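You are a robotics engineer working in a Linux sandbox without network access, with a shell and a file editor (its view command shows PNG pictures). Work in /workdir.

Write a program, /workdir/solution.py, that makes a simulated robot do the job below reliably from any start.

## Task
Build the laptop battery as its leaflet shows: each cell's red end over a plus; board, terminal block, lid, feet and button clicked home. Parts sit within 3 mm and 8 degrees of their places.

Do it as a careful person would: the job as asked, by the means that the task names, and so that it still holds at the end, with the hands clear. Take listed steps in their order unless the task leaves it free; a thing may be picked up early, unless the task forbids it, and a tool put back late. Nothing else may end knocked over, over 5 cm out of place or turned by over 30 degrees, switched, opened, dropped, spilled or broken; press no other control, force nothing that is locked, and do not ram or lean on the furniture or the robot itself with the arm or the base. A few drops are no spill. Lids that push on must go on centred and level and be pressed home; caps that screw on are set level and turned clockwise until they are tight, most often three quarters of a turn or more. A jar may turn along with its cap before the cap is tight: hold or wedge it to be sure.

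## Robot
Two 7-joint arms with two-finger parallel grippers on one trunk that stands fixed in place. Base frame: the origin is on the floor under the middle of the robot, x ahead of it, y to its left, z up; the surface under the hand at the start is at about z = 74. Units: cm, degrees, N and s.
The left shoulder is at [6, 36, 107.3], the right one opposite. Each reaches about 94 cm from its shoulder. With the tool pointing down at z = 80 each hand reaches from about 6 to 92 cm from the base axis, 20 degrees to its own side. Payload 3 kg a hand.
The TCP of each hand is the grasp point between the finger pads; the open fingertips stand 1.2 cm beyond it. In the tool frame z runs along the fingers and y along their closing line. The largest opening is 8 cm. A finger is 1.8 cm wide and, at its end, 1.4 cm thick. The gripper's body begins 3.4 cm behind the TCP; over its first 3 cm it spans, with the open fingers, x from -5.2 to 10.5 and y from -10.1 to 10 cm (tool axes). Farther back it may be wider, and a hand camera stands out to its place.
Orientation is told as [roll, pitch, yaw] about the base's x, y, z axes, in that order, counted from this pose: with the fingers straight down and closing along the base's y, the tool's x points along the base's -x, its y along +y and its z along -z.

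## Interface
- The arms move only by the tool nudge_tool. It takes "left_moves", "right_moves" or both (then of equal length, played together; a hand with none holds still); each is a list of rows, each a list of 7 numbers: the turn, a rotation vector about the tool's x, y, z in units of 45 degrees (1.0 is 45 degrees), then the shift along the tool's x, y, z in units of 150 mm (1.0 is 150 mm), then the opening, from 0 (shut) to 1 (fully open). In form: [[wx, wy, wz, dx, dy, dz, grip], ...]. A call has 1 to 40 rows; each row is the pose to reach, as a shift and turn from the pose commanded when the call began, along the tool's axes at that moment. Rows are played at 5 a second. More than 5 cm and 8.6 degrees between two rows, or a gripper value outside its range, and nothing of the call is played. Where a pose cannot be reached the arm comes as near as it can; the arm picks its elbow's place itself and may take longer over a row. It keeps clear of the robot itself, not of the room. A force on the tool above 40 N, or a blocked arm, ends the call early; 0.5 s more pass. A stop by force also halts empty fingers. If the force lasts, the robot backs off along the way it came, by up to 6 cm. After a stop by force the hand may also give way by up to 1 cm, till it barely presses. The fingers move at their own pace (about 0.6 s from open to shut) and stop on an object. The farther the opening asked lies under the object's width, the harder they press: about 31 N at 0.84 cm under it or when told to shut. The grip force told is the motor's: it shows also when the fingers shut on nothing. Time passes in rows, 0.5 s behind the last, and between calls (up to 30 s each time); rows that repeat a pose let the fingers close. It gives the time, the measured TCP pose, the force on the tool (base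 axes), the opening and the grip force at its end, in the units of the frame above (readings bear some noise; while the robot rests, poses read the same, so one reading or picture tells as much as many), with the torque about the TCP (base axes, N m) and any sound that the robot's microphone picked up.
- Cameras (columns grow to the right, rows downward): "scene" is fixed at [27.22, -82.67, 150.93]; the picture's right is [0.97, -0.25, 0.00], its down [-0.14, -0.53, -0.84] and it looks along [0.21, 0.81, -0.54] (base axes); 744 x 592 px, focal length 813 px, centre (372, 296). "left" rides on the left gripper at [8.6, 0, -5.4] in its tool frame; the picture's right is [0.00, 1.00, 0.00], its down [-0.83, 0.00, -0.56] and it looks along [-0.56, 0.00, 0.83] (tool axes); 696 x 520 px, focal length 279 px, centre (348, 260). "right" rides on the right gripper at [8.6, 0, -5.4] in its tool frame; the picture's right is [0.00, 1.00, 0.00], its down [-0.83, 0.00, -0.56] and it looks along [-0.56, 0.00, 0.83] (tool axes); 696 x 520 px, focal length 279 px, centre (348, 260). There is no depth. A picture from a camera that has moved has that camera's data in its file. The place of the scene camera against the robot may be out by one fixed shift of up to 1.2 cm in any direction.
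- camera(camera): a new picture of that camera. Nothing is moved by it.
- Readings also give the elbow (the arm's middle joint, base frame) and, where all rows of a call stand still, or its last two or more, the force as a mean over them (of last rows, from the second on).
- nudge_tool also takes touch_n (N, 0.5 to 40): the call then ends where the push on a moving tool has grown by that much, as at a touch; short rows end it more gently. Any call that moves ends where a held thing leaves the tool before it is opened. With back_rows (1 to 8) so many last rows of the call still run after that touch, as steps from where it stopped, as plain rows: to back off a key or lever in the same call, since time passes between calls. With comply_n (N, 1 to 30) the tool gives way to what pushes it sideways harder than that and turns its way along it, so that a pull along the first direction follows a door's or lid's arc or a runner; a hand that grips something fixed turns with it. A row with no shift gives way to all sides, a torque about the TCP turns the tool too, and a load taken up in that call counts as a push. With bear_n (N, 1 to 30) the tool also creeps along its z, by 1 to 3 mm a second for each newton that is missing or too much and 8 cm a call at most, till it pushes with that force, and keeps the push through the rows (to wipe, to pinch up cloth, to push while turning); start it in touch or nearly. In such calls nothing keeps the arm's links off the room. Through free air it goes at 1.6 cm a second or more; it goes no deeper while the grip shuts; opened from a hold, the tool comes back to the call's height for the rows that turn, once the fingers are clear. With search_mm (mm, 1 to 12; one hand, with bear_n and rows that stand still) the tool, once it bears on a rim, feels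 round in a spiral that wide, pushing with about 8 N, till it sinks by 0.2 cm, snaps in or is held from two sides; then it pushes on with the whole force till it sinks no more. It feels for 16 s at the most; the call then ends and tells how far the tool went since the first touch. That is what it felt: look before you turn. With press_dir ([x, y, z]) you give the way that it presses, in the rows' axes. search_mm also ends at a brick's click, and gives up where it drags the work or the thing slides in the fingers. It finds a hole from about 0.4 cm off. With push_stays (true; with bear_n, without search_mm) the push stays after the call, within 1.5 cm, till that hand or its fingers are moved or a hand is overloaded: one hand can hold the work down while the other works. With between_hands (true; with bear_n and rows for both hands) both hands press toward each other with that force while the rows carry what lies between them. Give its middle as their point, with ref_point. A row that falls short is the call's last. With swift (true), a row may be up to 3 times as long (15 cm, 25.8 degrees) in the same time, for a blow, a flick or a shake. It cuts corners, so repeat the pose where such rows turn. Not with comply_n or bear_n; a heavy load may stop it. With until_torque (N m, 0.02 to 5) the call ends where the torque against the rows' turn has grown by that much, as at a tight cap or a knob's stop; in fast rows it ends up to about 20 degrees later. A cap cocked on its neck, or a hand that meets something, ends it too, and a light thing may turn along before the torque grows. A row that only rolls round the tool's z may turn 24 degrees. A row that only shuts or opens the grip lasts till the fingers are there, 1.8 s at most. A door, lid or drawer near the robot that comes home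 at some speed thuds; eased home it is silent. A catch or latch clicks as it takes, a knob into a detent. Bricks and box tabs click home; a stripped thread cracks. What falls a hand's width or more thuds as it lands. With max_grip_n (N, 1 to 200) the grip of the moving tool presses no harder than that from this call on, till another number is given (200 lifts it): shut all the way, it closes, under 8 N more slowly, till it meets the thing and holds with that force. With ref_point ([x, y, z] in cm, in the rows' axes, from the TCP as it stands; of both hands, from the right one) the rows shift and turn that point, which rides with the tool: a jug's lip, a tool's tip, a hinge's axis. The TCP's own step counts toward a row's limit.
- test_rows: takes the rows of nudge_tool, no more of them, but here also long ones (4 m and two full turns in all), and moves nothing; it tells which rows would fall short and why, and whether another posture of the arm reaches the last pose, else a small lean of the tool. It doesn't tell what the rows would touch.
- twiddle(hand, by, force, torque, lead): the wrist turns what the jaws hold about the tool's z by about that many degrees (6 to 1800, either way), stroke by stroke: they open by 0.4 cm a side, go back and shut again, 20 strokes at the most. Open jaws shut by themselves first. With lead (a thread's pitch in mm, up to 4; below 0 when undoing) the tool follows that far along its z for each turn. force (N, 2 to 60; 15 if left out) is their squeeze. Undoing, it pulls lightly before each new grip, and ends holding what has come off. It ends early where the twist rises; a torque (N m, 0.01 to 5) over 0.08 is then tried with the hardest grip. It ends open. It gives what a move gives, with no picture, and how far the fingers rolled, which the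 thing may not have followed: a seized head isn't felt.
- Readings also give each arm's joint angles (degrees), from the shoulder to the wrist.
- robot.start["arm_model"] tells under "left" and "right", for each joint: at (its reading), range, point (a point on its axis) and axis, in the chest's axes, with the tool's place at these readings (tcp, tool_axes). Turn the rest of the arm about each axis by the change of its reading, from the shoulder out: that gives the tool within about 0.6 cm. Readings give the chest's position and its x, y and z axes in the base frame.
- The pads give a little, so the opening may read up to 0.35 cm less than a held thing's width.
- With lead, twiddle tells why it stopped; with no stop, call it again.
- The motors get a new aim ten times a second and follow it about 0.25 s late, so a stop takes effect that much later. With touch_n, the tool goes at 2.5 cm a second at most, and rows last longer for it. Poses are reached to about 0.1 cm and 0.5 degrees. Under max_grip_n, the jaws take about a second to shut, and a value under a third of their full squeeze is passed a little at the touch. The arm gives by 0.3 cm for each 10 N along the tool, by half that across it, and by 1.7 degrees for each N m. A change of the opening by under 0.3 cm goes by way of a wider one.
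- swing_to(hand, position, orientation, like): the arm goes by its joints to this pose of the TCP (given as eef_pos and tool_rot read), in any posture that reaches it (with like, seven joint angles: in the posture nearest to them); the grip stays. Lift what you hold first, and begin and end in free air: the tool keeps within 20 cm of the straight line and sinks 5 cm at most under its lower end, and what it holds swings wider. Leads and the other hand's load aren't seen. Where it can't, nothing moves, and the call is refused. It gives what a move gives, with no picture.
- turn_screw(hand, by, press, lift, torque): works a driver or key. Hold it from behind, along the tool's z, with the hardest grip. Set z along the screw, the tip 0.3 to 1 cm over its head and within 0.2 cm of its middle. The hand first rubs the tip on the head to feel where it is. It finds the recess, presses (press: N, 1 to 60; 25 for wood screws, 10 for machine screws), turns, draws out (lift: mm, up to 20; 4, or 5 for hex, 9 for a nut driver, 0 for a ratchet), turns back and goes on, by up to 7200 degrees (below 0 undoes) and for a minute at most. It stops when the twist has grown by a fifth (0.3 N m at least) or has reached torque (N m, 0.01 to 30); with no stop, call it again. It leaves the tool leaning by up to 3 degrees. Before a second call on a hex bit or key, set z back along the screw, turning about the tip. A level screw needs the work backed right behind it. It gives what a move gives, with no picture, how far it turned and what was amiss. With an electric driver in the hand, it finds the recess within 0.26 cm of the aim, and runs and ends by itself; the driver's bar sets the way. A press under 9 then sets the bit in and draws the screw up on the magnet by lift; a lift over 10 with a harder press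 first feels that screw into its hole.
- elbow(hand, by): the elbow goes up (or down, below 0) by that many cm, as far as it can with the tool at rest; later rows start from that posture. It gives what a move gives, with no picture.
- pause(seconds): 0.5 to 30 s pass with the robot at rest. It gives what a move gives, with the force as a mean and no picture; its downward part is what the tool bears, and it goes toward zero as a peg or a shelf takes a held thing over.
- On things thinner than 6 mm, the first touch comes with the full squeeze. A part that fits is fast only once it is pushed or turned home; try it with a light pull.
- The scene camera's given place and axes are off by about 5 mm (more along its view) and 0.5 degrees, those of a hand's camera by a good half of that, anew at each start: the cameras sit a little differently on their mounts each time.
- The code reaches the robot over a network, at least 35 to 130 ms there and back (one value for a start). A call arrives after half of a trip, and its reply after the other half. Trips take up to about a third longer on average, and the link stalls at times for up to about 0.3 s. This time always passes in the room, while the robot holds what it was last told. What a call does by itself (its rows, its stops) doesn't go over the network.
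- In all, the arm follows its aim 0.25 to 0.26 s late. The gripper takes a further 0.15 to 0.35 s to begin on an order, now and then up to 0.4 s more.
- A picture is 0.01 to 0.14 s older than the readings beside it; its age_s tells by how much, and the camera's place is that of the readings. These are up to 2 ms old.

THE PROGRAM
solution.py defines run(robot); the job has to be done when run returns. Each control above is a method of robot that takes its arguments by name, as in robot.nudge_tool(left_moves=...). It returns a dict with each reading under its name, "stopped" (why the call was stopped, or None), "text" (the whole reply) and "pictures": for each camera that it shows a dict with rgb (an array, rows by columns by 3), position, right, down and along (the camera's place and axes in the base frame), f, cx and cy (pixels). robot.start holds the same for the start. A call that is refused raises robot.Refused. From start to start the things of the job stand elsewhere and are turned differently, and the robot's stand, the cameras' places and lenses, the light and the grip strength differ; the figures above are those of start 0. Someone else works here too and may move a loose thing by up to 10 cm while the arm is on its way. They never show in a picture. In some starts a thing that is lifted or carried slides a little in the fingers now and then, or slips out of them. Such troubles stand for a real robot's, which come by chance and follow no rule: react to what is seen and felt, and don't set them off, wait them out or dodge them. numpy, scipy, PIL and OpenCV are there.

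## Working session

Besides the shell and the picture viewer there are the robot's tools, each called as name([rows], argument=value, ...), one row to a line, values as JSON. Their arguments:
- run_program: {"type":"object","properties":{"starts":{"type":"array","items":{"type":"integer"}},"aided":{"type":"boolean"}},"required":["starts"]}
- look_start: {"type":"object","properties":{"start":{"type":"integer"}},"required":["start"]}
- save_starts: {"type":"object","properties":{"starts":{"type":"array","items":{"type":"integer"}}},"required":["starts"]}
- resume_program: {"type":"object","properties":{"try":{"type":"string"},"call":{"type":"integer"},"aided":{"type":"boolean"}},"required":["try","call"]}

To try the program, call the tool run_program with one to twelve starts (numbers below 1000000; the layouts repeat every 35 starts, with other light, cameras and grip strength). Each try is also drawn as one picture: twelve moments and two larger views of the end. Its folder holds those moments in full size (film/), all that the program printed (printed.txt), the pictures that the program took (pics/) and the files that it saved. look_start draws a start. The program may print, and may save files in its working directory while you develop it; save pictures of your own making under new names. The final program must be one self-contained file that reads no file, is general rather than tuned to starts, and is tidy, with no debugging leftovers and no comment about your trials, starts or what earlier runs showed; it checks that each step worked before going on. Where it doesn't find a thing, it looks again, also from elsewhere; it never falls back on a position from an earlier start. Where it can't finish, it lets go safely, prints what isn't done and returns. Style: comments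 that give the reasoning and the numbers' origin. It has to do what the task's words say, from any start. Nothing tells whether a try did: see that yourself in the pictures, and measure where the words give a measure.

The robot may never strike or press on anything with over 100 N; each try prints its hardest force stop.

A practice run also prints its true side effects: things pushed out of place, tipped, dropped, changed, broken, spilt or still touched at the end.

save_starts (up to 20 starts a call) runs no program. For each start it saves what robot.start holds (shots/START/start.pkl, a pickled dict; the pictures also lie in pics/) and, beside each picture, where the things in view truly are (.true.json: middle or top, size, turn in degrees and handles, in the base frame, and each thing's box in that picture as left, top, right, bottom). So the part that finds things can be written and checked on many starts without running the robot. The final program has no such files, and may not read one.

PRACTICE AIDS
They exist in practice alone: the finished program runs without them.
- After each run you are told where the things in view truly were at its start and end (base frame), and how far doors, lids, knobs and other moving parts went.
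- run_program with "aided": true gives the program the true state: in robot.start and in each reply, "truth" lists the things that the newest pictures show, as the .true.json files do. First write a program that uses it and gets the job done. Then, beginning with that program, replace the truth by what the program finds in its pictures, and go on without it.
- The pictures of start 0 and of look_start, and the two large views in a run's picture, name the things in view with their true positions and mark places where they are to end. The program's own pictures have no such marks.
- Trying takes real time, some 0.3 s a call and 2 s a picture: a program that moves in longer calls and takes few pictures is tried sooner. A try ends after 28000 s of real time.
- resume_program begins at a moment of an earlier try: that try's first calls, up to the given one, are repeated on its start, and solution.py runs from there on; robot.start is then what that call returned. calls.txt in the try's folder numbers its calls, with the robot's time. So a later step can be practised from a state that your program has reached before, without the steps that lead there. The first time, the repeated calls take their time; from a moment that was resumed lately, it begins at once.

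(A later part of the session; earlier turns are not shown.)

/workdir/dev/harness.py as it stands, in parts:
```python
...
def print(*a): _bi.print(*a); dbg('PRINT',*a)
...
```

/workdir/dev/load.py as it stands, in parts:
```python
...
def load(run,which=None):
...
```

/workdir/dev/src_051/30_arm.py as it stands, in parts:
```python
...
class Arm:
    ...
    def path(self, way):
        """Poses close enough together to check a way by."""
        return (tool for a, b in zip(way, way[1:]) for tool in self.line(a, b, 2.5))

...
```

```bash
cd /workdir && cp dev/final_051.py solution.py && cmp solution.py runs/051_start236/solution.py && echo restored
```

```text
restored
```

```bash
cd /workdir && sed -n 1,45p solution.py; echo ...; grep -n -i -E "trial|practice|earlier|truth|debug|todo|\bstarts\b|\bruns?\b|imwrite|np\.save|np\.load|pickle|open\(" solution.py | cut -c1-170; echo; grep -n "print(" solution.py; awk '{ if (length>m) m=length } END {print "longest line", m}' solution.py; cmp solution.py dev/final_051.py && echo same; cat runs/051_start*/printed.txt | sed -E 's/row [0-9]+/row N/' | sort | uniq -c
```

```text
"""Build the laptop battery in its leaflet's order: plates, cells, board, block, lid, feet, button.

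The left hand does the whole job, guided by its own camera.

1. It finds the tray by its six red pluses, calibrates the camera on them and feels the tray's height.
2. It maps the table, the wall and the leaflet, and finds each part by fitting its edges to several views.
3. For each seat it plans a grip that has room at both ends of the move. A part that lies badly is first
   stood up, set down elsewhere or drawn out.
4. Each part is looked at before it is gripped, in the fingers and in its seat. Then the fingertips feel
   its height, and a part with a catch has to be heard to click.
5. After any setback the hand puts down what it holds, looks for what is missing and plans anew.

Lengths are in cm, angles in degrees and forces in N. The tray's frame lies on the table under the middle
pair of pluses, with x towards the terminal end (the robot's right) and y away from the robot.
"""

import itertools
from dataclasses import dataclass, replace
from functools import cache, cached_property

import cv2
import numpy as np
from numpy.linalg import inv, norm
from scipy.optimize import least_squares
from scipy.spatial.transform import Rotation


class Setback(Exception):
    """A step did not work; the caller looks again and tries anew."""


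# ---------------------------------------------------------------------------
# Geometry. Poses are 4 x 4 matrices.
# ---------------------------------------------------------------------------

UP = np.array([0.0, 0.0, 1.0])


def shift(x=0.0, y=0.0, z=0.0):
    pose = np.eye(4)
    pose[:3, 3] = x, y, z
    return pose


def turn(x=0.0, y=0.0, z=0.0):
...
333:MIDDLE_TWIST = -45     # the last joint runs from -209 to 119 degrees
827:    offsets change with the pose, its middle tap's offset, its weight, and if it runs lengthwise."""
1139:    # The kit's own long edges all lie nearer to the jig than these starts.
1346:                starts = list(itertools.compress(guesses, here))
1348:                    starts += enclosing(kind, guesses[0], views, self.doubles(kind))
1349:                yield max((self.refit(kind, start, views) for start in starts), key=lambda part: part.score)
2390:def run(robot):

2001:                print(f"Looking for the tray again: {trouble}.")
2018:                print(f"Looking at the room again: {trouble}.")
2377:                print(f"Looking again, as {trouble}.")
2398:        print(f"Stopping, as {trouble}.")
2401:    print(f"Not built in: {', '.join(undone)}." if undone else "The battery is built.")
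longest line 112
same
      2 Looking again, as the cell is no longer where it was.
      1 Looking again, as the contact plate is not in the fingers.
      8 Looking again, as the hand did not arrive (stopped in row N (left hand): the held thing left the tool; the commanded pose is now the measured one).
      3 Looking again, as the hand did not rise (stopped in row N (left hand): the held thing left the tool; the commanded pose is now the measured one).
      1 Looking again, as the lid is no longer where it was.
     12 The battery is built.
```

run_program(starts=[248,249,250,251,252,253,254,255,256,257,258,259])

```text
start 248: the program ran to its end; ended at 897 s after 500 calls; force stops 0; side effects: none; picture: runs/054_start248/film.png
truly, at the start (base frame, cm): battery cell middle [59.7, 33.8, 75.1], turned -74.0 degrees; battery cell middle [47.7, 20.5, 74.9], turned 125.0 degrees; battery cell middle [64.3, 49.4, 74.9], turned 157.0 degrees; battery cell middle [81.3, 30.1, 74.9], turned 170.0 degrees; battery cell middle [84.8, 49.9, 74.9], turned -108.0 degrees; battery cell middle [75.1, 41.1, 75.4], turned -54.0 degrees; contact plate middle [59.3, 5.2, 74.9], turned 120.0 degrees; contact plate middle [49.8, 30.9, 74.9], turned -179.0 degrees; contact plate middle [55.0, 48.4, 74.9], turned 32.0 degrees; contact plate middle [82.2, -10.4, 74.9], turned 79.0 degrees; protection board middle [56.2, 10.5, 75.4], turned -90.0 degrees; terminal block middle [61.7, -0.8, 75.2], turned -14.0 degrees; battery lid middle [81.6, 12.4, 74.9], turned -98.0 degrees; battery foot middle [48.1, 10.9, 74.5], turned -14.0 degrees; battery foot middle [48.1, 0.4, 74.5], turned -135.0 degrees; release button middle [60.3, -7.1, 74.6], turned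 -56.0 degrees
truly, at the end (base frame, cm): terminal block middle [68.7, 3.1, 76.3], turned -90.0 degrees; battery lid middle [68.7, 15.5, 76.9], turned -90.0 degrees; battery foot middle [68.7, 7.1, 77.8], turned 1.0 degrees; battery foot middle [68.7, 26.3, 77.8], turned -135.0 degrees; release button middle [68.7, 21.7, 77.9], turned -90.0 degrees; cell rest middle [68.2, 40.0, 74.3], turned -90.0 degrees; slotted stand middle [56.2, 18.5, 74.6], turned -90.0 degrees; battery shell middle [68.7, 15.5, 75.4], turned -90.0 degrees
The battery is built.

start 249: the program ran to its end; ended at 877 s after 525 calls; force stops 0; side effects: none; picture: runs/054_start249/film.png
truly, at the start (base frame, cm): battery cell middle [38.6, 50.0, 74.9], turned 85.0 degrees; battery cell middle [28.9, 22.5, 74.9], turned -103.0 degrees; battery cell middle [28.6, 39.0, 74.9], turned 93.0 degrees; battery cell middle [69.5, 42.8, 74.9], turned 131.0 degrees; battery cell middle [51.6, 33.1, 74.9], turned 11.0 degrees; battery cell middle [61.8, 23.1, 74.9], turned 36.0 degrees; contact plate middle [40.8, -3.8, 74.9], turned -166.0 degrees; contact plate middle [31.7, 7.6, 74.9], turned -5.0 degrees; contact plate middle [38.8, 32.1, 74.9], turned -140.0 degrees; contact plate middle [28.7, 0.1, 74.9], turned 179.0 degrees; protection board middle [38.0, 8.3, 75.4], turned -91.0 degrees; terminal block middle [60.5, 30.4, 75.2], turned -111.0 degrees; battery lid middle [60.1, 2.7, 74.9], turned 95.0 degrees; battery foot middle [55.2, 24.0, 74.5], turned -106.0 degrees; battery foot middle [47.8, -13.9, 74.5], turned 173.0 degrees; release button middle [53.5, -4.3, 74.6], turned -102.0 degrees
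truly, at the end (base frame, cm): terminal block middle [48.7, 3.1, 76.3], turned -90.0 degrees; battery lid middle [48.7, 15.5, 76.9], turned -90.0 degrees; battery foot middle [48.7, 7.1, 77.8], turned -121.0 degrees; battery foot middle [48.7, 26.3, 77.8], turned 172.0 degrees; release button middle [48.7, 21.7, 77.9], turned -90.0 degrees; cell rest middle [48.2, 40.0, 74.3], turned -90.0 degrees; slotted stand middle [38.1, 16.3, 74.6], turned -91.0 degrees; battery shell middle [48.7, 15.5, 75.4], turned -90.0 degrees; parts stand middle [46.2, -76.0, 74.7], turned -90.0 degrees
Looking again, as the cell is no longer where it was.
The battery is built.

start 250: the program ran to its end; ended at 795 s after 457 calls; force stops 0; side effects: none; picture: runs/054_start250/film.png
truly, at the start (base frame, cm): battery cell middle [38.6, 35.8, 74.9], turned 171.0 degrees; battery cell middle [58.4, 46.1, 75.2], turned 102.0 degrees; battery cell middle [74.5, 44.9, 74.9], turned 111.0 degrees; battery cell middle [49.8, 50.0, 74.9], turned -34.0 degrees; battery cell middle [64.6, 50.0, 74.9], turned 86.0 degrees; battery cell middle [40.8, 45.4, 74.9], turned -170.0 degrees; contact plate middle [60.5, 38.7, 75.3], turned 155.0 degrees; contact plate middle [44.8, 29.7, 75.4], turned -105.0 degrees; contact plate middle [72.6, -10.7, 74.9], turned 49.0 degrees; contact plate middle [64.3, 34.0, 74.9], turned 97.0 degrees; protection board middle [43.5, 12.4, 75.4], turned -90.0 degrees; terminal block middle [45.5, -4.8, 75.2], turned -92.0 degrees; battery lid middle [73.5, 16.8, 74.9], turned -90.0 degrees; battery foot middle [55.2, -3.8, 74.5], turned 40.0 degrees; battery foot middle [72.5, -0.1, 74.5], turned 90.0 degrees; release button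 middle [51.5, 0.2, 74.6], turned 131.0 degrees
truly, at the end (base frame, cm): terminal block middle [58.7, 3.1, 76.3], turned -90.0 degrees; battery lid middle [58.7, 15.5, 76.9], turned -90.0 degrees; battery foot middle [58.7, 26.3, 77.8], turned 40.0 degrees; battery foot middle [58.8, 7.1, 77.8], turned 75.0 degrees; release button middle [58.7, 21.7, 77.9], turned 90.0 degrees; cell rest middle [58.2, 40.0, 74.3], turned -90.0 degrees; slotted stand middle [43.5, 20.4, 74.6], turned -90.0 degrees
The battery is built.

start 251: the program ran to its end; ended at 884 s after 515 calls; force stops 0; side effects: none; picture: runs/054_start251/film.png
truly, at the start (base frame, cm): battery cell middle [45.0, 29.5, 74.9], turned 112.0 degrees; battery cell middle [48.5, 43.8, 74.9], turned -133.0 degrees; battery cell middle [63.5, 50.4, 74.9], turned -179.0 degrees; battery cell middle [86.0, 39.0, 74.9], turned -98.0 degrees; battery cell middle [73.3, 49.8, 74.9], turned -16.0 degrees; battery cell middle [79.4, 33.7, 74.9], turned -107.0 degrees; contact plate middle [53.3, 5.1, 74.9], turned 88.0 degrees; contact plate middle [58.5, 34.2, 74.9], turned 100.0 degrees; contact plate middle [65.9, -7.1, 74.9], turned -66.0 degrees; contact plate middle [47.7, -6.6, 74.9], turned -42.0 degrees; protection board middle [53.6, 13.6, 75.4], turned -92.0 degrees; terminal block middle [55.0, -2.8, 75.2], turned -110.0 degrees; battery lid middle [74.1, 14.1, 74.9], turned -90.0 degrees; battery foot middle [47.5, -0.7, 74.5], turned 73.0 degrees; battery foot middle [75.9, -6.1, 74.5], turned 22.0 degrees; release button middle [71.5, -8.3, 74.6], turned -25.0 degrees
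truly, at the end (base frame, cm): terminal block middle [63.7, 3.1, 76.3], turned -90.0 degrees; battery lid middle [63.7, 15.5, 76.9], turned -90.0 degrees; battery foot middle [63.8, 26.3, 77.8], turned 73.0 degrees; battery foot middle [63.7, 7.1, 77.8], turned 7.0 degrees; release button middle [63.7, 21.7, 77.9], turned -90.0 degrees; cell rest middle [63.4, 40.5, 74.3], turned -89.0 degrees; slotted stand middle [53.9, 21.6, 74.6], turned -92.0 degrees; battery shell middle [63.7, 15.5, 75.4], turned -90.0 degrees; battery leaflet middle [90.4, 12.0, 87.3], turned -88.0 degrees
Looking again, as there is no free way.
Looking again, as there is no free way.
The battery is built.

start 252: the program ran to its end; ended at 835 s after 495 calls; force stops 0; side effects: none; picture: runs/054_start252/film.png
truly, at the start (base frame, cm): battery cell middle [44.0, 32.0, 74.9], turned -96.0 degrees; battery cell middle [44.3, 40.4, 74.9], turned 55.0 degrees; battery cell middle [44.0, 22.0, 74.9], turned -1.0 degrees; battery cell middle [84.0, 39.9, 74.9], turned 51.0 degrees; battery cell middle [56.6, 48.7, 74.9], turned -3.0 degrees; battery cell middle [51.2, 32.5, 74.9], turned -17.0 degrees; contact plate middle [48.1, 2.0, 74.9], turned -48.0 degrees; contact plate middle [74.6, 29.2, 74.9], turned 84.0 degrees; contact plate middle [46.5, 48.3, 74.9], turned -34.0 degrees; contact plate middle [60.1, 42.5, 75.5], turned 136.0 degrees; protection board middle [52.6, 10.0, 75.4], turned -93.0 degrees; terminal block middle [62.2, -11.0, 75.2], turned 114.0 degrees; battery lid middle [75.8, 9.9, 74.9], turned -83.0 degrees; battery foot middle [43.5, 5.4, 74.5], turned -81.0 degrees; battery foot middle [66.4, -1.5, 74.5], turned 114.0 degrees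; release button middle [55.0, -7.2, 74.6], turned -93.0 degrees
truly, at the end (base frame, cm): terminal block middle [63.7, 3.1, 76.3], turned 90.0 degrees; battery lid middle [63.7, 15.5, 76.9], turned -90.0 degrees; battery foot middle [63.6, 26.3, 77.8], turned -81.0 degrees; battery foot middle [63.7, 7.1, 77.8], turned 114.0 degrees; release button middle [63.6, 21.7, 77.9], turned -90.0 degrees; slotted stand middle [53.0, 18.0, 74.6], turned -93.0 degrees; cell rest middle [64.1, 41.2, 74.3], turned -93.0 degrees; battery shell middle [63.7, 15.5, 75.4], turned -90.0 degrees
Looking again, as the hand did not arrive (stopped in row 5 (left hand): the held thing left the tool; the commanded pose is now the measured one).
Looking again, as the hand did not rise (stopped in row 5 (left hand): the held thing left the tool; the commanded pose is now the measured one).
The battery is built.

start 253: the program ran to its end; ended at 885 s after 513 calls; force stops 0; side effects: none; picture: runs/054_start253/film.png
truly, at the start (base frame, cm): battery cell middle [68.5, 44.4, 74.9], turned 32.0 degrees; battery cell middle [34.0, 39.6, 75.1], turned 33.0 degrees; battery cell middle [57.9, 31.0, 74.9], turned -25.0 degrees; battery cell middle [65.6, 22.5, 74.9], turned -106.0 degrees; battery cell middle [52.2, 50.2, 74.9], turned 110.0 degrees; battery cell middle [35.5, 48.3, 74.9], turned 138.0 degrees; contact plate middle [35.0, 6.1, 74.2], turned -123.0 degrees; contact plate middle [29.9, 23.6, 74.9], turned 31.0 degrees; contact plate middle [38.6, 33.2, 74.9], turned -95.0 degrees; contact plate middle [29.0, 15.1, 74.9], turned -175.0 degrees; protection board middle [36.2, 10.5, 75.4], turned -90.0 degrees; terminal block middle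 [28.4, 31.1, 75.2], turned -159.0 degrees; battery lid middle [61.9, 3.5, 74.9], turned 99.0 degrees; battery foot middle [42.8, 5.3, 74.5], turned 90.0 degrees; battery foot middle [42.7, 18.3, 74.5], turned -35.0 degrees; release button middle [38.4, 1.7, 74.6], turned 15.0 degrees
truly, at the end (base frame, cm): terminal block middle [48.7, 3.1, 76.3], turned -90.0 degrees; battery lid middle [48.7, 15.5, 76.9], turned -90.0 degrees; battery foot middle [48.7, 7.1, 77.8], turned 75.0 degrees; battery shell middle [48.7, 15.5, 75.4], turned -90.0 degrees; slotted stand middle [36.2, 18.5, 74.6], turned -90.0 degrees; parts stand middle [46.2, -76.0, 74.7], turned -90.0 degrees
Looking again, as the lid is not seen in its place.
The battery is built.

start 254: the program ran to its end; ended at 763 s after 437 calls; force stops 0; side effects: none; picture: runs/054_start254/film.png
truly, at the start (base frame, cm): battery cell middle [42.4, 25.9, 74.9], turned 66.0 degrees; battery cell middle [73.3, 34.6, 74.9], turned 161.0 degrees; battery cell middle [48.6, 42.5, 74.9], turned 154.0 degrees; battery cell middle [49.1, 54.0, 74.9], turned -13.0 degrees; battery cell middle [85.8, 45.0, 74.9], turned 148.0 degrees; battery cell middle [65.5, 44.8, 75.3], turned -160.0 degrees; contact plate middle [56.0, 8.6, 74.9], turned -31.0 degrees; contact plate middle [48.2, 35.4, 74.9], turned 148.0 degrees; contact plate middle [69.7, 47.9, 75.3], turned 89.0 degrees; contact plate middle [60.0, -4.6, 74.9], turned -125.0 degrees; protection board middle [51.2, 15.5, 75.4], turned -90.0 degrees; terminal block middle [55.1, 0.8, 75.2], turned -137.0 degrees; battery lid middle [77.9, 14.6, 74.9], turned -86.0 degrees; battery foot middle [71.1, 28.2, 74.5],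 turned -54.0 degrees; battery foot middle [65.3, -5.9, 74.5], turned 23.0 degrees; release button middle [46.0, 8.3, 74.6], turned -44.0 degrees
truly, at the end (base frame, cm): terminal block middle [63.7, 8.1, 76.3], turned -90.0 degrees; battery lid middle [63.7, 20.5, 76.9], turned -90.0 degrees; battery foot middle [63.7, 12.1, 77.8], turned -54.0 degrees; battery foot middle [63.8, 31.3, 77.8], turned 36.0 degrees; release button middle [63.7, 26.7, 77.9], turned -90.0 degrees; slotted stand middle [51.2, 23.5, 74.6], turned -90.0 degrees; battery shell middle [63.7, 20.5, 75.4], turned -90.0 degrees; cell rest middle [67.2, 44.7, 74.3], turned -90.0 degrees
The battery is built.

start 255: the program ran to its end; ended at 874 s after 494 calls; force stops 0; side effects: none; picture: runs/054_start255/film.png
truly, at the start (base frame, cm): battery cell middle [58.5, 36.0, 74.9], turned -44.0 degrees; battery cell middle [50.9, 43.7, 74.9], turned -137.0 degrees; battery cell middle [74.7, 31.7, 74.9], turned 86.0 degrees; battery cell middle [72.5, 55.6, 74.9], turned 6.0 degrees; battery cell middle [76.7, 39.2, 74.9], turned 2.0 degrees; battery cell middle [91.5, 49.3, 74.9], turned -177.0 degrees; contact plate middle [50.2, 25.5, 74.9], turned -134.0 degrees; contact plate middle [54.0, 53.0, 74.9], turned 146.0 degrees; contact plate middle [48.6, 31.9, 74.9], turned -174.0 degrees; contact plate middle [58.4, 4.6, 74.9], turned -56.0 degrees; protection board middle [58.8, 13.1, 75.4], turned -86.0 degrees; terminal block middle [74.4, 9.1, 75.2], turned 164.0 degrees; battery lid middle [79.9, 19.5, 74.9], turned -90.0 degrees; battery foot middle [49.2, 7.9, 74.5], turned 135.0 degrees; battery foot middle [62.0, -4.7, 74.5], turned -166.0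 degrees; release button middle [49.7, 14.9, 74.6], turned -113.0 degrees
truly, at the end (base frame, cm): terminal block middle [68.7, 8.1, 76.3], turned 90.0 degrees; battery lid middle [68.7, 20.5, 76.9], turned -90.0 degrees; battery foot middle [68.7, 12.1, 77.8], turned 120.0 degrees; battery foot middle [68.8, 31.2, 77.8], turned 179.0 degrees; release button middle [68.8, 26.7, 77.9], turned -91.0 degrees; cell rest middle [68.2, 45.0, 74.3], turned -90.0 degrees; slotted stand middle [58.2, 21.1, 74.6], turned -86.0 degrees
Looking again, as the cell is no longer where it was.
The battery is built.

start 256: the program ran to its end; ended at 776 s after 433 calls; force stops 0; side effects: none; picture: runs/054_start256/film.png
truly, at the start (base frame, cm): battery cell middle [56.3, 51.7, 74.9], turned 155.0 degrees; battery cell middle [55.9, 38.6, 74.9], turned 141.0 degrees; battery cell middle [77.7, 54.8, 74.9], turned 83.0 degrees; battery cell middle [82.2, 37.0, 74.9], turned -170.0 degrees; battery cell middle [88.8, 55.4, 74.9], turned -42.0 degrees; battery cell middle [66.2, 55.2, 74.9], turned -64.0 degrees; contact plate middle [67.9, 37.9, 74.9], turned -75.0 degrees; contact plate middle [55.7, 5.3, 74.9], turned -7.0 degrees; contact plate middle [63.5, 1.8, 74.9], turned 14.0 degrees; contact plate middle [71.8, -1.8, 74.9], turned -69.0 degrees; protection board middle [63.0, 15.6, 75.4], turned -88.0 degrees; terminal block middle [54.2, -1.3, 75.2], turned -4.0 degrees; battery lid middle [84.7, 18.9, 74.9], turned -85.0 degrees; battery foot middle [78.3, -1.5, 74.5], turned -96.0 degrees; battery foot middle [76.8, -5.6, 74.5], turned -169.0 degrees; release button middle [66.6, -2.8, 74.6], turned -95.0 degrees
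truly, at the end (base frame, cm): terminal block middle [73.7, 8.1, 76.3], turned -90.0 degrees; battery lid middle [73.7, 20.5, 76.9], turned -90.0 degrees; battery foot middle [73.7, 31.3, 77.8], turned -96.0 degrees; battery foot middle [73.7, 12.1, 77.8], turned 176.0 degrees; release button middle [73.7, 26.7, 77.9], turned -90.0 degrees; slotted stand middle [62.7, 23.7, 74.6], turned -88.0 degrees; cell rest middle [73.2, 45.0, 74.3], turned -90.0 degrees; battery shell middle [73.7, 20.5, 75.4], turned -90.0 degrees
The battery is built.

start 257: the program ran to its end; ended at 932 s after 532 calls; force stops 0; side effects: none; picture: runs/054_start257/film.png
truly, at the start (base frame, cm): battery cell middle [59.5, 54.7, 74.9], turned 38.0 degrees; battery cell middle [45.3, 38.6, 74.9], turned -14.0 degrees; battery cell middle [63.3, 38.5, 75.1], turned -32.0 degrees; battery cell middle [50.0, 53.4, 74.9], turned 35.0 degrees; battery cell middle [67.9, 56.2, 74.9], turned 163.0 degrees; battery cell middle [74.8, 50.5, 75.1], turned 82.0 degrees; contact plate middle [49.6, 3.1, 74.9], turned -132.0 degrees; contact plate middle [75.8, 27.9, 74.9], turned -68.0 degrees; contact plate middle [75.2, 41.0, 74.7], turned -29.0 degrees; contact plate middle [51.0, 8.9, 74.9], turned -134.0 degrees; protection board middle [51.8, 16.1, 75.4], turned -88.0 degrees; terminal block middle [43.2, 30.5, 75.2], turned 128.0 degrees; battery lid middle [74.4, 8.3, 74.9], turned 82.0 degrees; battery foot middle [50.9, -6.2, 74.5], turned -120.0 degrees; battery foot middle [57.8, 35.1, 74.5], turned 9.0 degrees; release button middle [60.0, -4.8, 74.6], turned -136.0 degrees
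truly, at the end (base frame, cm): terminal block middle [63.7, 8.1, 76.3], turned 91.0 degrees; battery lid middle [63.7, 20.5, 76.9], turned -90.0 degrees; battery foot middle [63.7, 31.3, 77.8], turned -103.0 degrees; battery foot middle [63.8, 12.1, 77.8], turned 25.0 degrees; release button middle [63.7, 26.7, 77.9], turned -90.0 degrees; cell rest middle [62.9, 43.9, 74.3], turned -90.0 degrees; slotted stand middle [51.6, 24.1, 74.6], turned -88.0 degrees; battery shell middle [63.7, 20.5, 75.4], turned -90.0 degrees
The battery is built.

start 258: the program ran to its end; ended at 845 s after 477 calls; force stops 0; side effects: none; picture: runs/054_start258/film.png
truly, at the start (base frame, cm): battery cell middle [28.2, 28.3, 74.9], turned 36.0 degrees; battery cell middle [37.8, 51.0, 74.9], turned -28.0 degrees; battery cell middle [60.6, 39.3, 75.3], turned -19.0 degrees; battery cell middle [48.2, 34.2, 74.9], turned 1.0 degrees; battery cell middle [55.2, 49.2, 74.9], turned 35.0 degrees; battery cell middle [37.2, 32.5, 74.9], turned -21.0 degrees; contact plate middle [42.8, 13.3, 74.9], turned -159.0 degrees; contact plate middle [28.9, 16.6, 74.9], turned 26.0 degrees; contact plate middle [39.1, 0.7, 74.9], turned 144.0 degrees; contact plate middle [42.0, -7.8, 74.9], turned -3.0 degrees; protection board middle [36.2, 10.5, 75.4], turned -90.0 degrees; terminal block middle [56.7, -4.9, 75.2], turned -116.0 degrees; battery lid middle [63.3, 11.2, 74.9], turned -90.0 degrees; battery foot middle [55.5, 14.6, 74.5], turned -90.0 degrees; battery foot middle [46.3, -7.0, 74.5], turned -63.0 degrees; release button middle [31.1, 3.9, 74.6], turned -47.0 degrees
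truly, at the end (base frame, cm): terminal block middle [48.7, 3.1, 76.3], turned -90.0 degrees; battery lid middle [48.7, 15.5, 76.9], turned -90.0 degrees; battery foot middle [48.7, 7.1, 77.8], turned -105.0 degrees; battery foot middle [48.7, 26.3, 77.8], turned -63.0 degrees; release button middle [48.7, 21.7, 77.9], turned -90.0 degrees; cell rest middle [48.2, 40.0, 74.3], turned -90.0 degrees; slotted stand middle [36.2, 18.5, 74.6], turned -90.0 degrees; battery shell middle [48.7, 15.5, 75.4], turned -90.0 degrees; parts stand middle [46.2, -76.0, 74.7], turned -90.0 degrees
Looking again, as the fingers did not close on the cell.
The battery is built.

start 259: the program ran to its end; ended at 782 s after 477 calls; force stops 0; side effects: none; picture: runs/054_start259/film.png
truly, at the start (base frame, cm): battery cell middle [57.8, 37.7, 74.9], turned 166.0 degrees; battery cell middle [74.1, 50.1, 75.2], turned -105.0 degrees; battery cell middle [43.8, 43.3, 74.9], turned 46.0 degrees; battery cell middle [65.2, 39.2, 75.5], turned -112.0 degrees; battery cell middle [51.7, 50.3, 75.2], turned 127.0 degrees; battery cell middle [57.9, 53.8, 74.9], turned -108.0 degrees; contact plate middle [80.6, 43.1, 74.9], turned 85.0 degrees; contact plate middle [63.6, 0.3, 74.9], turned -43.0 degrees; contact plate middle [72.4, 5.2, 74.9], turned 18.0 degrees; contact plate middle [56.2, 2.0, 74.9], turned 17.0 degrees; protection board middle [51.5, 16.2, 75.4], turned -96.0 degrees; terminal block middle [43.3, 15.8, 75.2], turned 110.0 degrees; battery lid middle [76.9, 24.6, 74.9], turned 99.0 degrees; battery foot middle [44.2, 1.5, 74.5], turned 151.0 degrees; battery foot middle [43.9, 7.0, 74.5], turned -52.0 degrees; release button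 middle [43.1, 23.2, 74.6], turned -173.0 degrees
truly, at the end (base frame, cm): terminal block middle [63.7, 8.1, 76.3], turned 90.0 degrees; battery lid middle [63.7, 20.5, 76.9], turned -90.0 degrees; battery foot middle [63.7, 12.1, 77.8], turned 166.0 degrees; battery foot middle [63.8, 31.3, 77.8], turned -52.0 degrees; release button middle [63.8, 26.7, 77.9], turned -90.0 degrees; slotted stand middle [52.3, 24.2, 74.6], turned -96.0 degrees; cell rest middle [63.2, 45.0, 74.3], turned -90.0 degrees
Looking again, as the hand did not arrive (stopped in row 10 (left hand): the held thing left the tool; the commanded pose is now the measured one).
Looking again, as the hand did not arrive (stopped in row 9 (left hand): the held thing left the tool; the commanded pose is now the measured one).
The battery is built.
```

```bash
cd /workdir && OMP_NUM_THREADS=1 python dev/inside.py 054 2>&1 | tail -14; cat > /tmp/ends.py <<'E'
import glob,os,cv2,numpy as np
tiles=[]
for run in sorted(glob.glob('runs/054_*')):
    files=sorted(glob.glob(run+'/pics/*_left.png'),key=lambda f:int(os.path.basename(f).split('_')[0]))
    if run.endswith('253'):
        tiles+= [cv2.imread(files[-3]),cv2.imread(files[-1])]
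cv2.imwrite('out/end253.png',np.hstack(tiles))
E
python /tmp/ends.py; for s in 9 44 79 114 149 184 219 254; do ls -d runs/*_start$s shots/$s 2>/dev/null; done; grep -h -o '"name": "cell rest"[^}]*' shots/9/pics/*.true.json shots/44/pics/*.true.json 2>/dev/null | cut -c1-160 | head
```

```text
054_start248 worst 0.13 cm (cell) 4.7 deg (contact plate) dz 0.13 least score 0.56 red ends right 6
054_start249 worst 0.20 cm (cell) 9.5 deg (contact plate) dz 0.13 least score 0.61 red ends right 6
054_start250 worst 0.12 cm (cell) 3.4 deg (contact plate) dz 0.15 least score 0.64 red ends right 6
054_start251 worst 0.19 cm (cell) 7.1 deg (contact plate) dz 0.17 least score 0.49 red ends right 6
054_start252 worst 0.18 cm (cell) 8.4 deg (contact plate) dz 0.11 least score 0.55 red ends right 6
054_start253 worst 0.15 cm (contact plate) 6.4 deg (contact plate) dz 0.14 least score 0.54 red ends right 6
054_start254 worst 0.13 cm (contact plate) 5.8 deg (contact plate) dz 0.07 least score 0.53 red ends right 6
054_start255 worst 0.20 cm (cell) 5.0 deg (contact plate) dz 0.09 least score 0.51 red ends right 6
054_start256 worst 0.23 cm (cell) 5.3 deg (contact plate) dz 0.10 least score 0.48 red ends right 6
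054_start257 worst 0.15 cm (cell) 8.5 deg (contact plate) dz 0.19 least score 0.60 red ends right 6
054_start258 worst 0.12 cm (cell) 7.6 deg (board) dz 0.17 least score 0.63 red ends right 6
054_start259 worst 0.12 cm (cell) 3.9 deg (contact plate) dz 0.13 least score 0.64 red ends right 6
runs/010_start9
runs/012_start9
runs/013_start9
shots/9
runs/020_start44
runs/021_start44
runs/034_start44
runs/035_start44
runs/036_start44
runs/037_start44
runs/038_start44
runs/025_start114
runs/026_start149
runs/029_start184
runs/040_start219
runs/054_start254
```

View /workdir/out/end253.png

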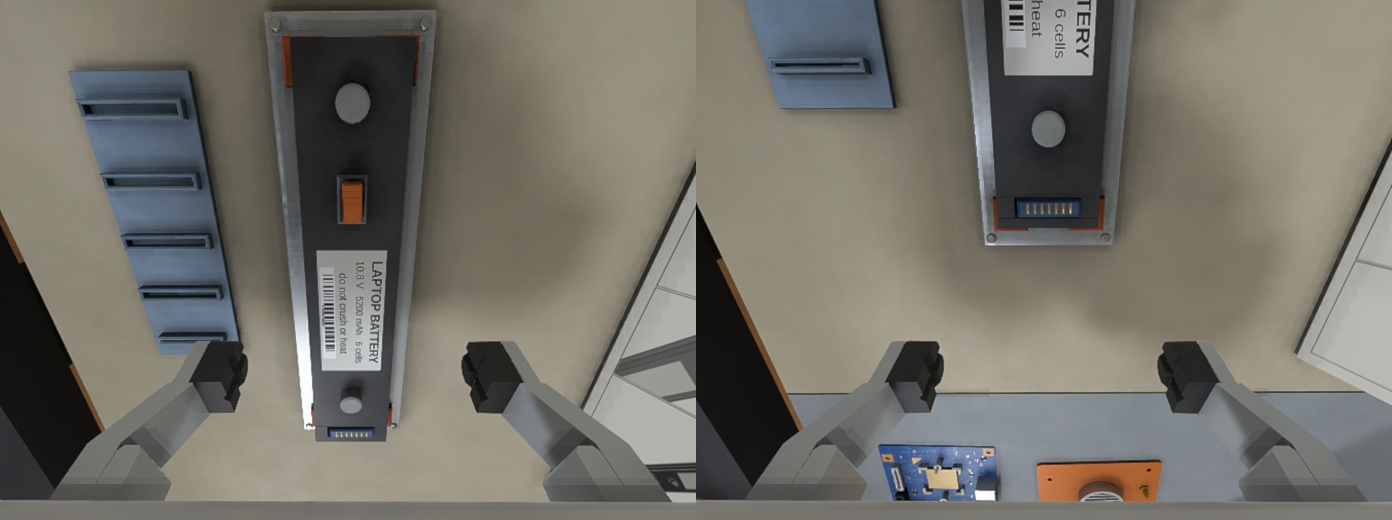

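View /workdir/out/inside.png

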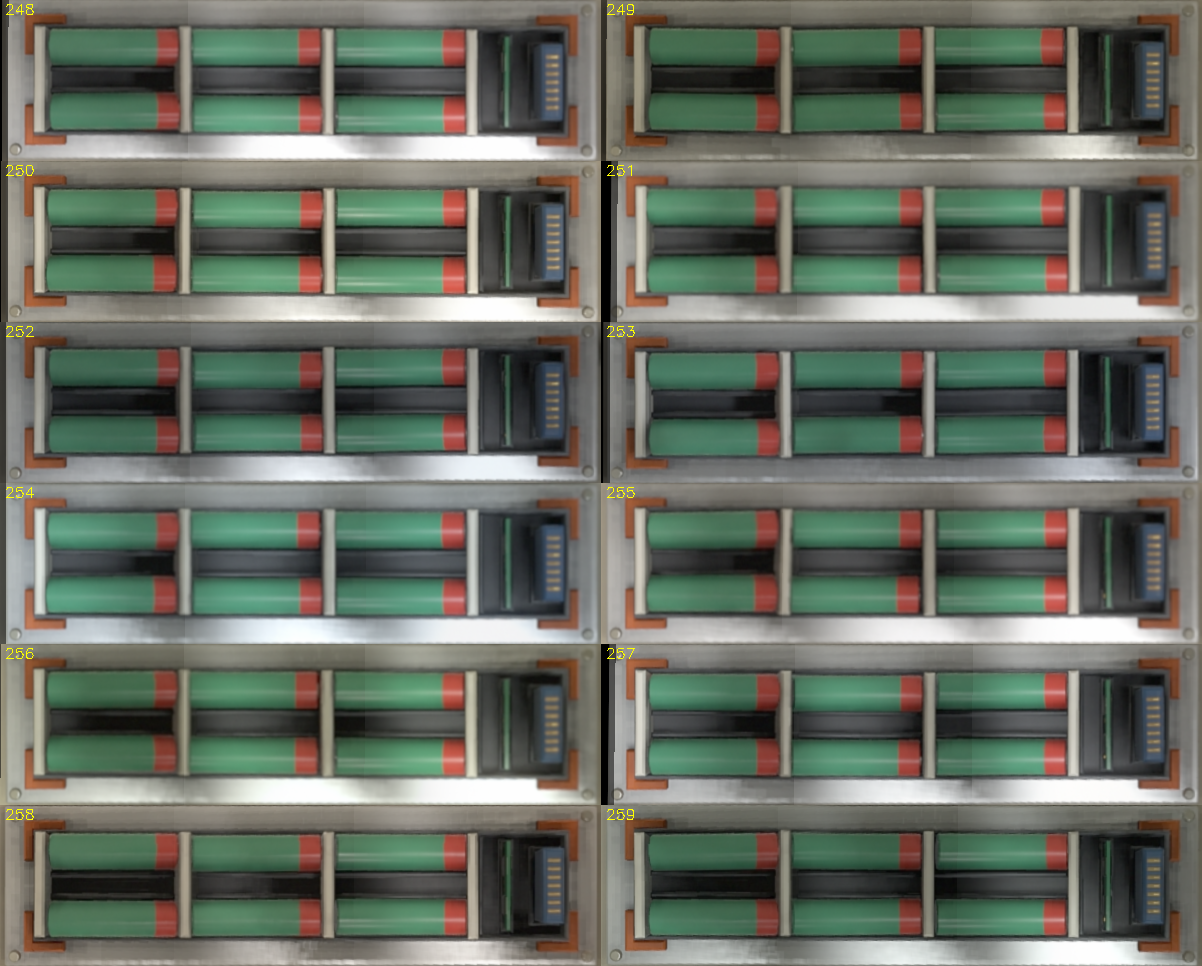

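save_starts(starts=[254])

```text
shots/254: start.pkl, pics/000_scene.true.json, pics/000_right.true.json, pics/000_left.true.json
```

```bash
cd /workdir && python - <<'E'
import json,glob
for s in (254,9):
  for f in glob.glob('shots/%d/pics/*.true.json'%s):
    d=json.load(open(f)); L=d if isinstance(d,list) else d.get('things',d)
    for t in L:
        if isinstance(t,dict) and ('rest' in t.get('name','') or 'slotted' in t.get('name','')): print(s,f[-22:],{k:t[k] for k in t if k in('name','centre','middle','yaw','top')})
E
python - <<'E'
import glob,os,cv2,json,numpy as np
run='/workdir/runs/054_start254'
files=sorted(glob.glob(run+'/pics/*_left.png'),key=lambda f:int(os.path.basename(f).split('_')[0]))
for f in files:
    m=json.load(open(f[:-3]+'json'))
    if m['position'][1]>33: print(os.path.basename(f),np.round(m['position'],1), end='; ')
E
```

```text
000_left.png [ 36.3  34.1 105.4]; 050_left.png [75.8 47.2 98.1]; 052_left.png [59.7 47.2 98. ]; 055_left.png [44.7 47.2 98.1]; 058_left.png [61.2 47.7 84.4]; 065_left.png [55.2 33.6 85.2]; 079_left.png [55.2 33.4 84.2]; 128_left.png [52.7 42.8 84.9]; 157_left.png [65.5 38.5 84.9]; 170_left.png [65.5 38.5 84.6]; 175_left.png [41.1 46.5 84.8]; 201_left.png [65.3 37.4 84.8]; 229_left.png [73.7 48.1 84.8]; 253_left.png [78.1 50.  83.7]; 303_left.png [46.8 44.1 79.8]; 430_left.png [61.5 39.8 85.7]; 440_left.png [61.6 39.5 85.5]; 471_left.png [63.8 35.4 86.6]; 476_left.png [63.9 35.7 85.7]; 
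```

```bash
cd /workdir && cat > /tmp/rest.py <<'E'
import glob,os,cv2,json,numpy as np
run='/workdir/runs/054_start254'
tiles=[]
for n in ('000','052','058','157','170','201','229','430','476'):
    f=run+'/pics/%s_left.png'%n; m=json.load(open(f[:-3]+'json')); im=cv2.imread(f)
    X,Y=np.meshgrid(np.arange(48,84,0.1),np.arange(57,33,-0.1)); P=np.stack([X,Y,X*0+74.3],-1)-m['position']
    z=P@m['along']; u=m['cx']+m['f']*(P@m['right'])/z; v=m['cy']+m['f']*(P@m['down'])/z
    u[z<0]=-1
    t=cv2.remap(im,u.astype('f4'),v.astype('f4'),1)
    for x in (63.2,67.2): cv2.drawMarker(t,(int((x-48)*10),120),(0,0,255),0,10)
    cv2.putText(t,n,(4,14),0,0.5,(0,255,255),1); tiles.append(t)
cv2.imwrite('out/rest254.png',np.vstack([np.hstack(tiles[i:i+3]) for i in (0,3,6)]))
E
python /tmp/rest.py
```

```text
(no output)
```

View /workdir/out/rest254.png

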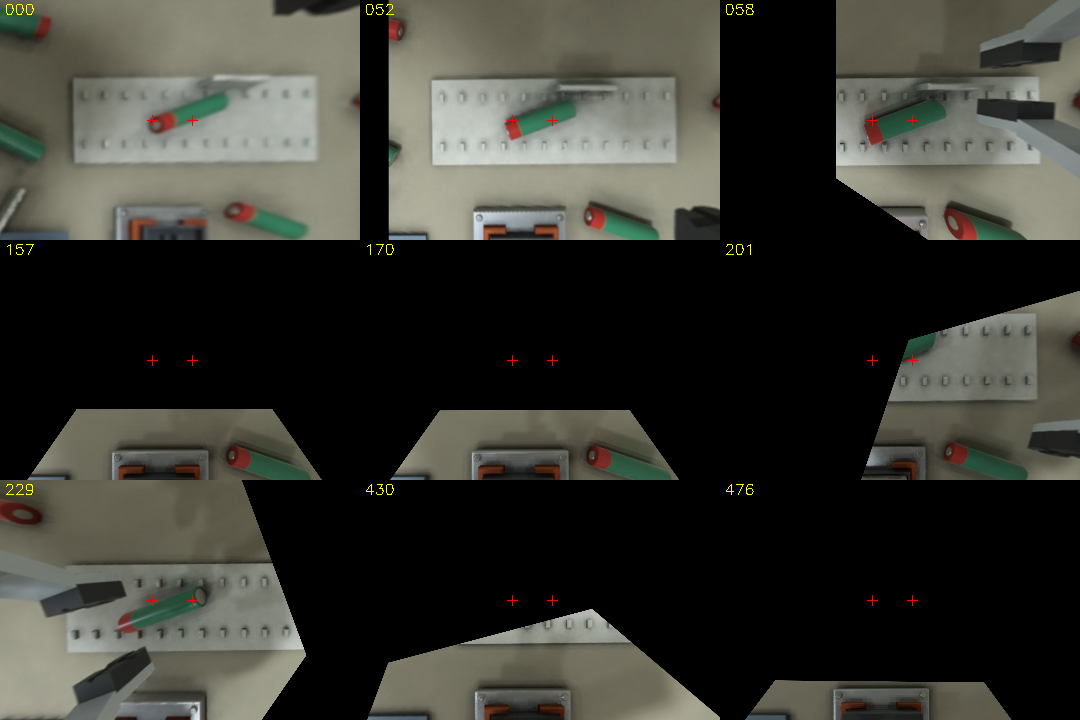

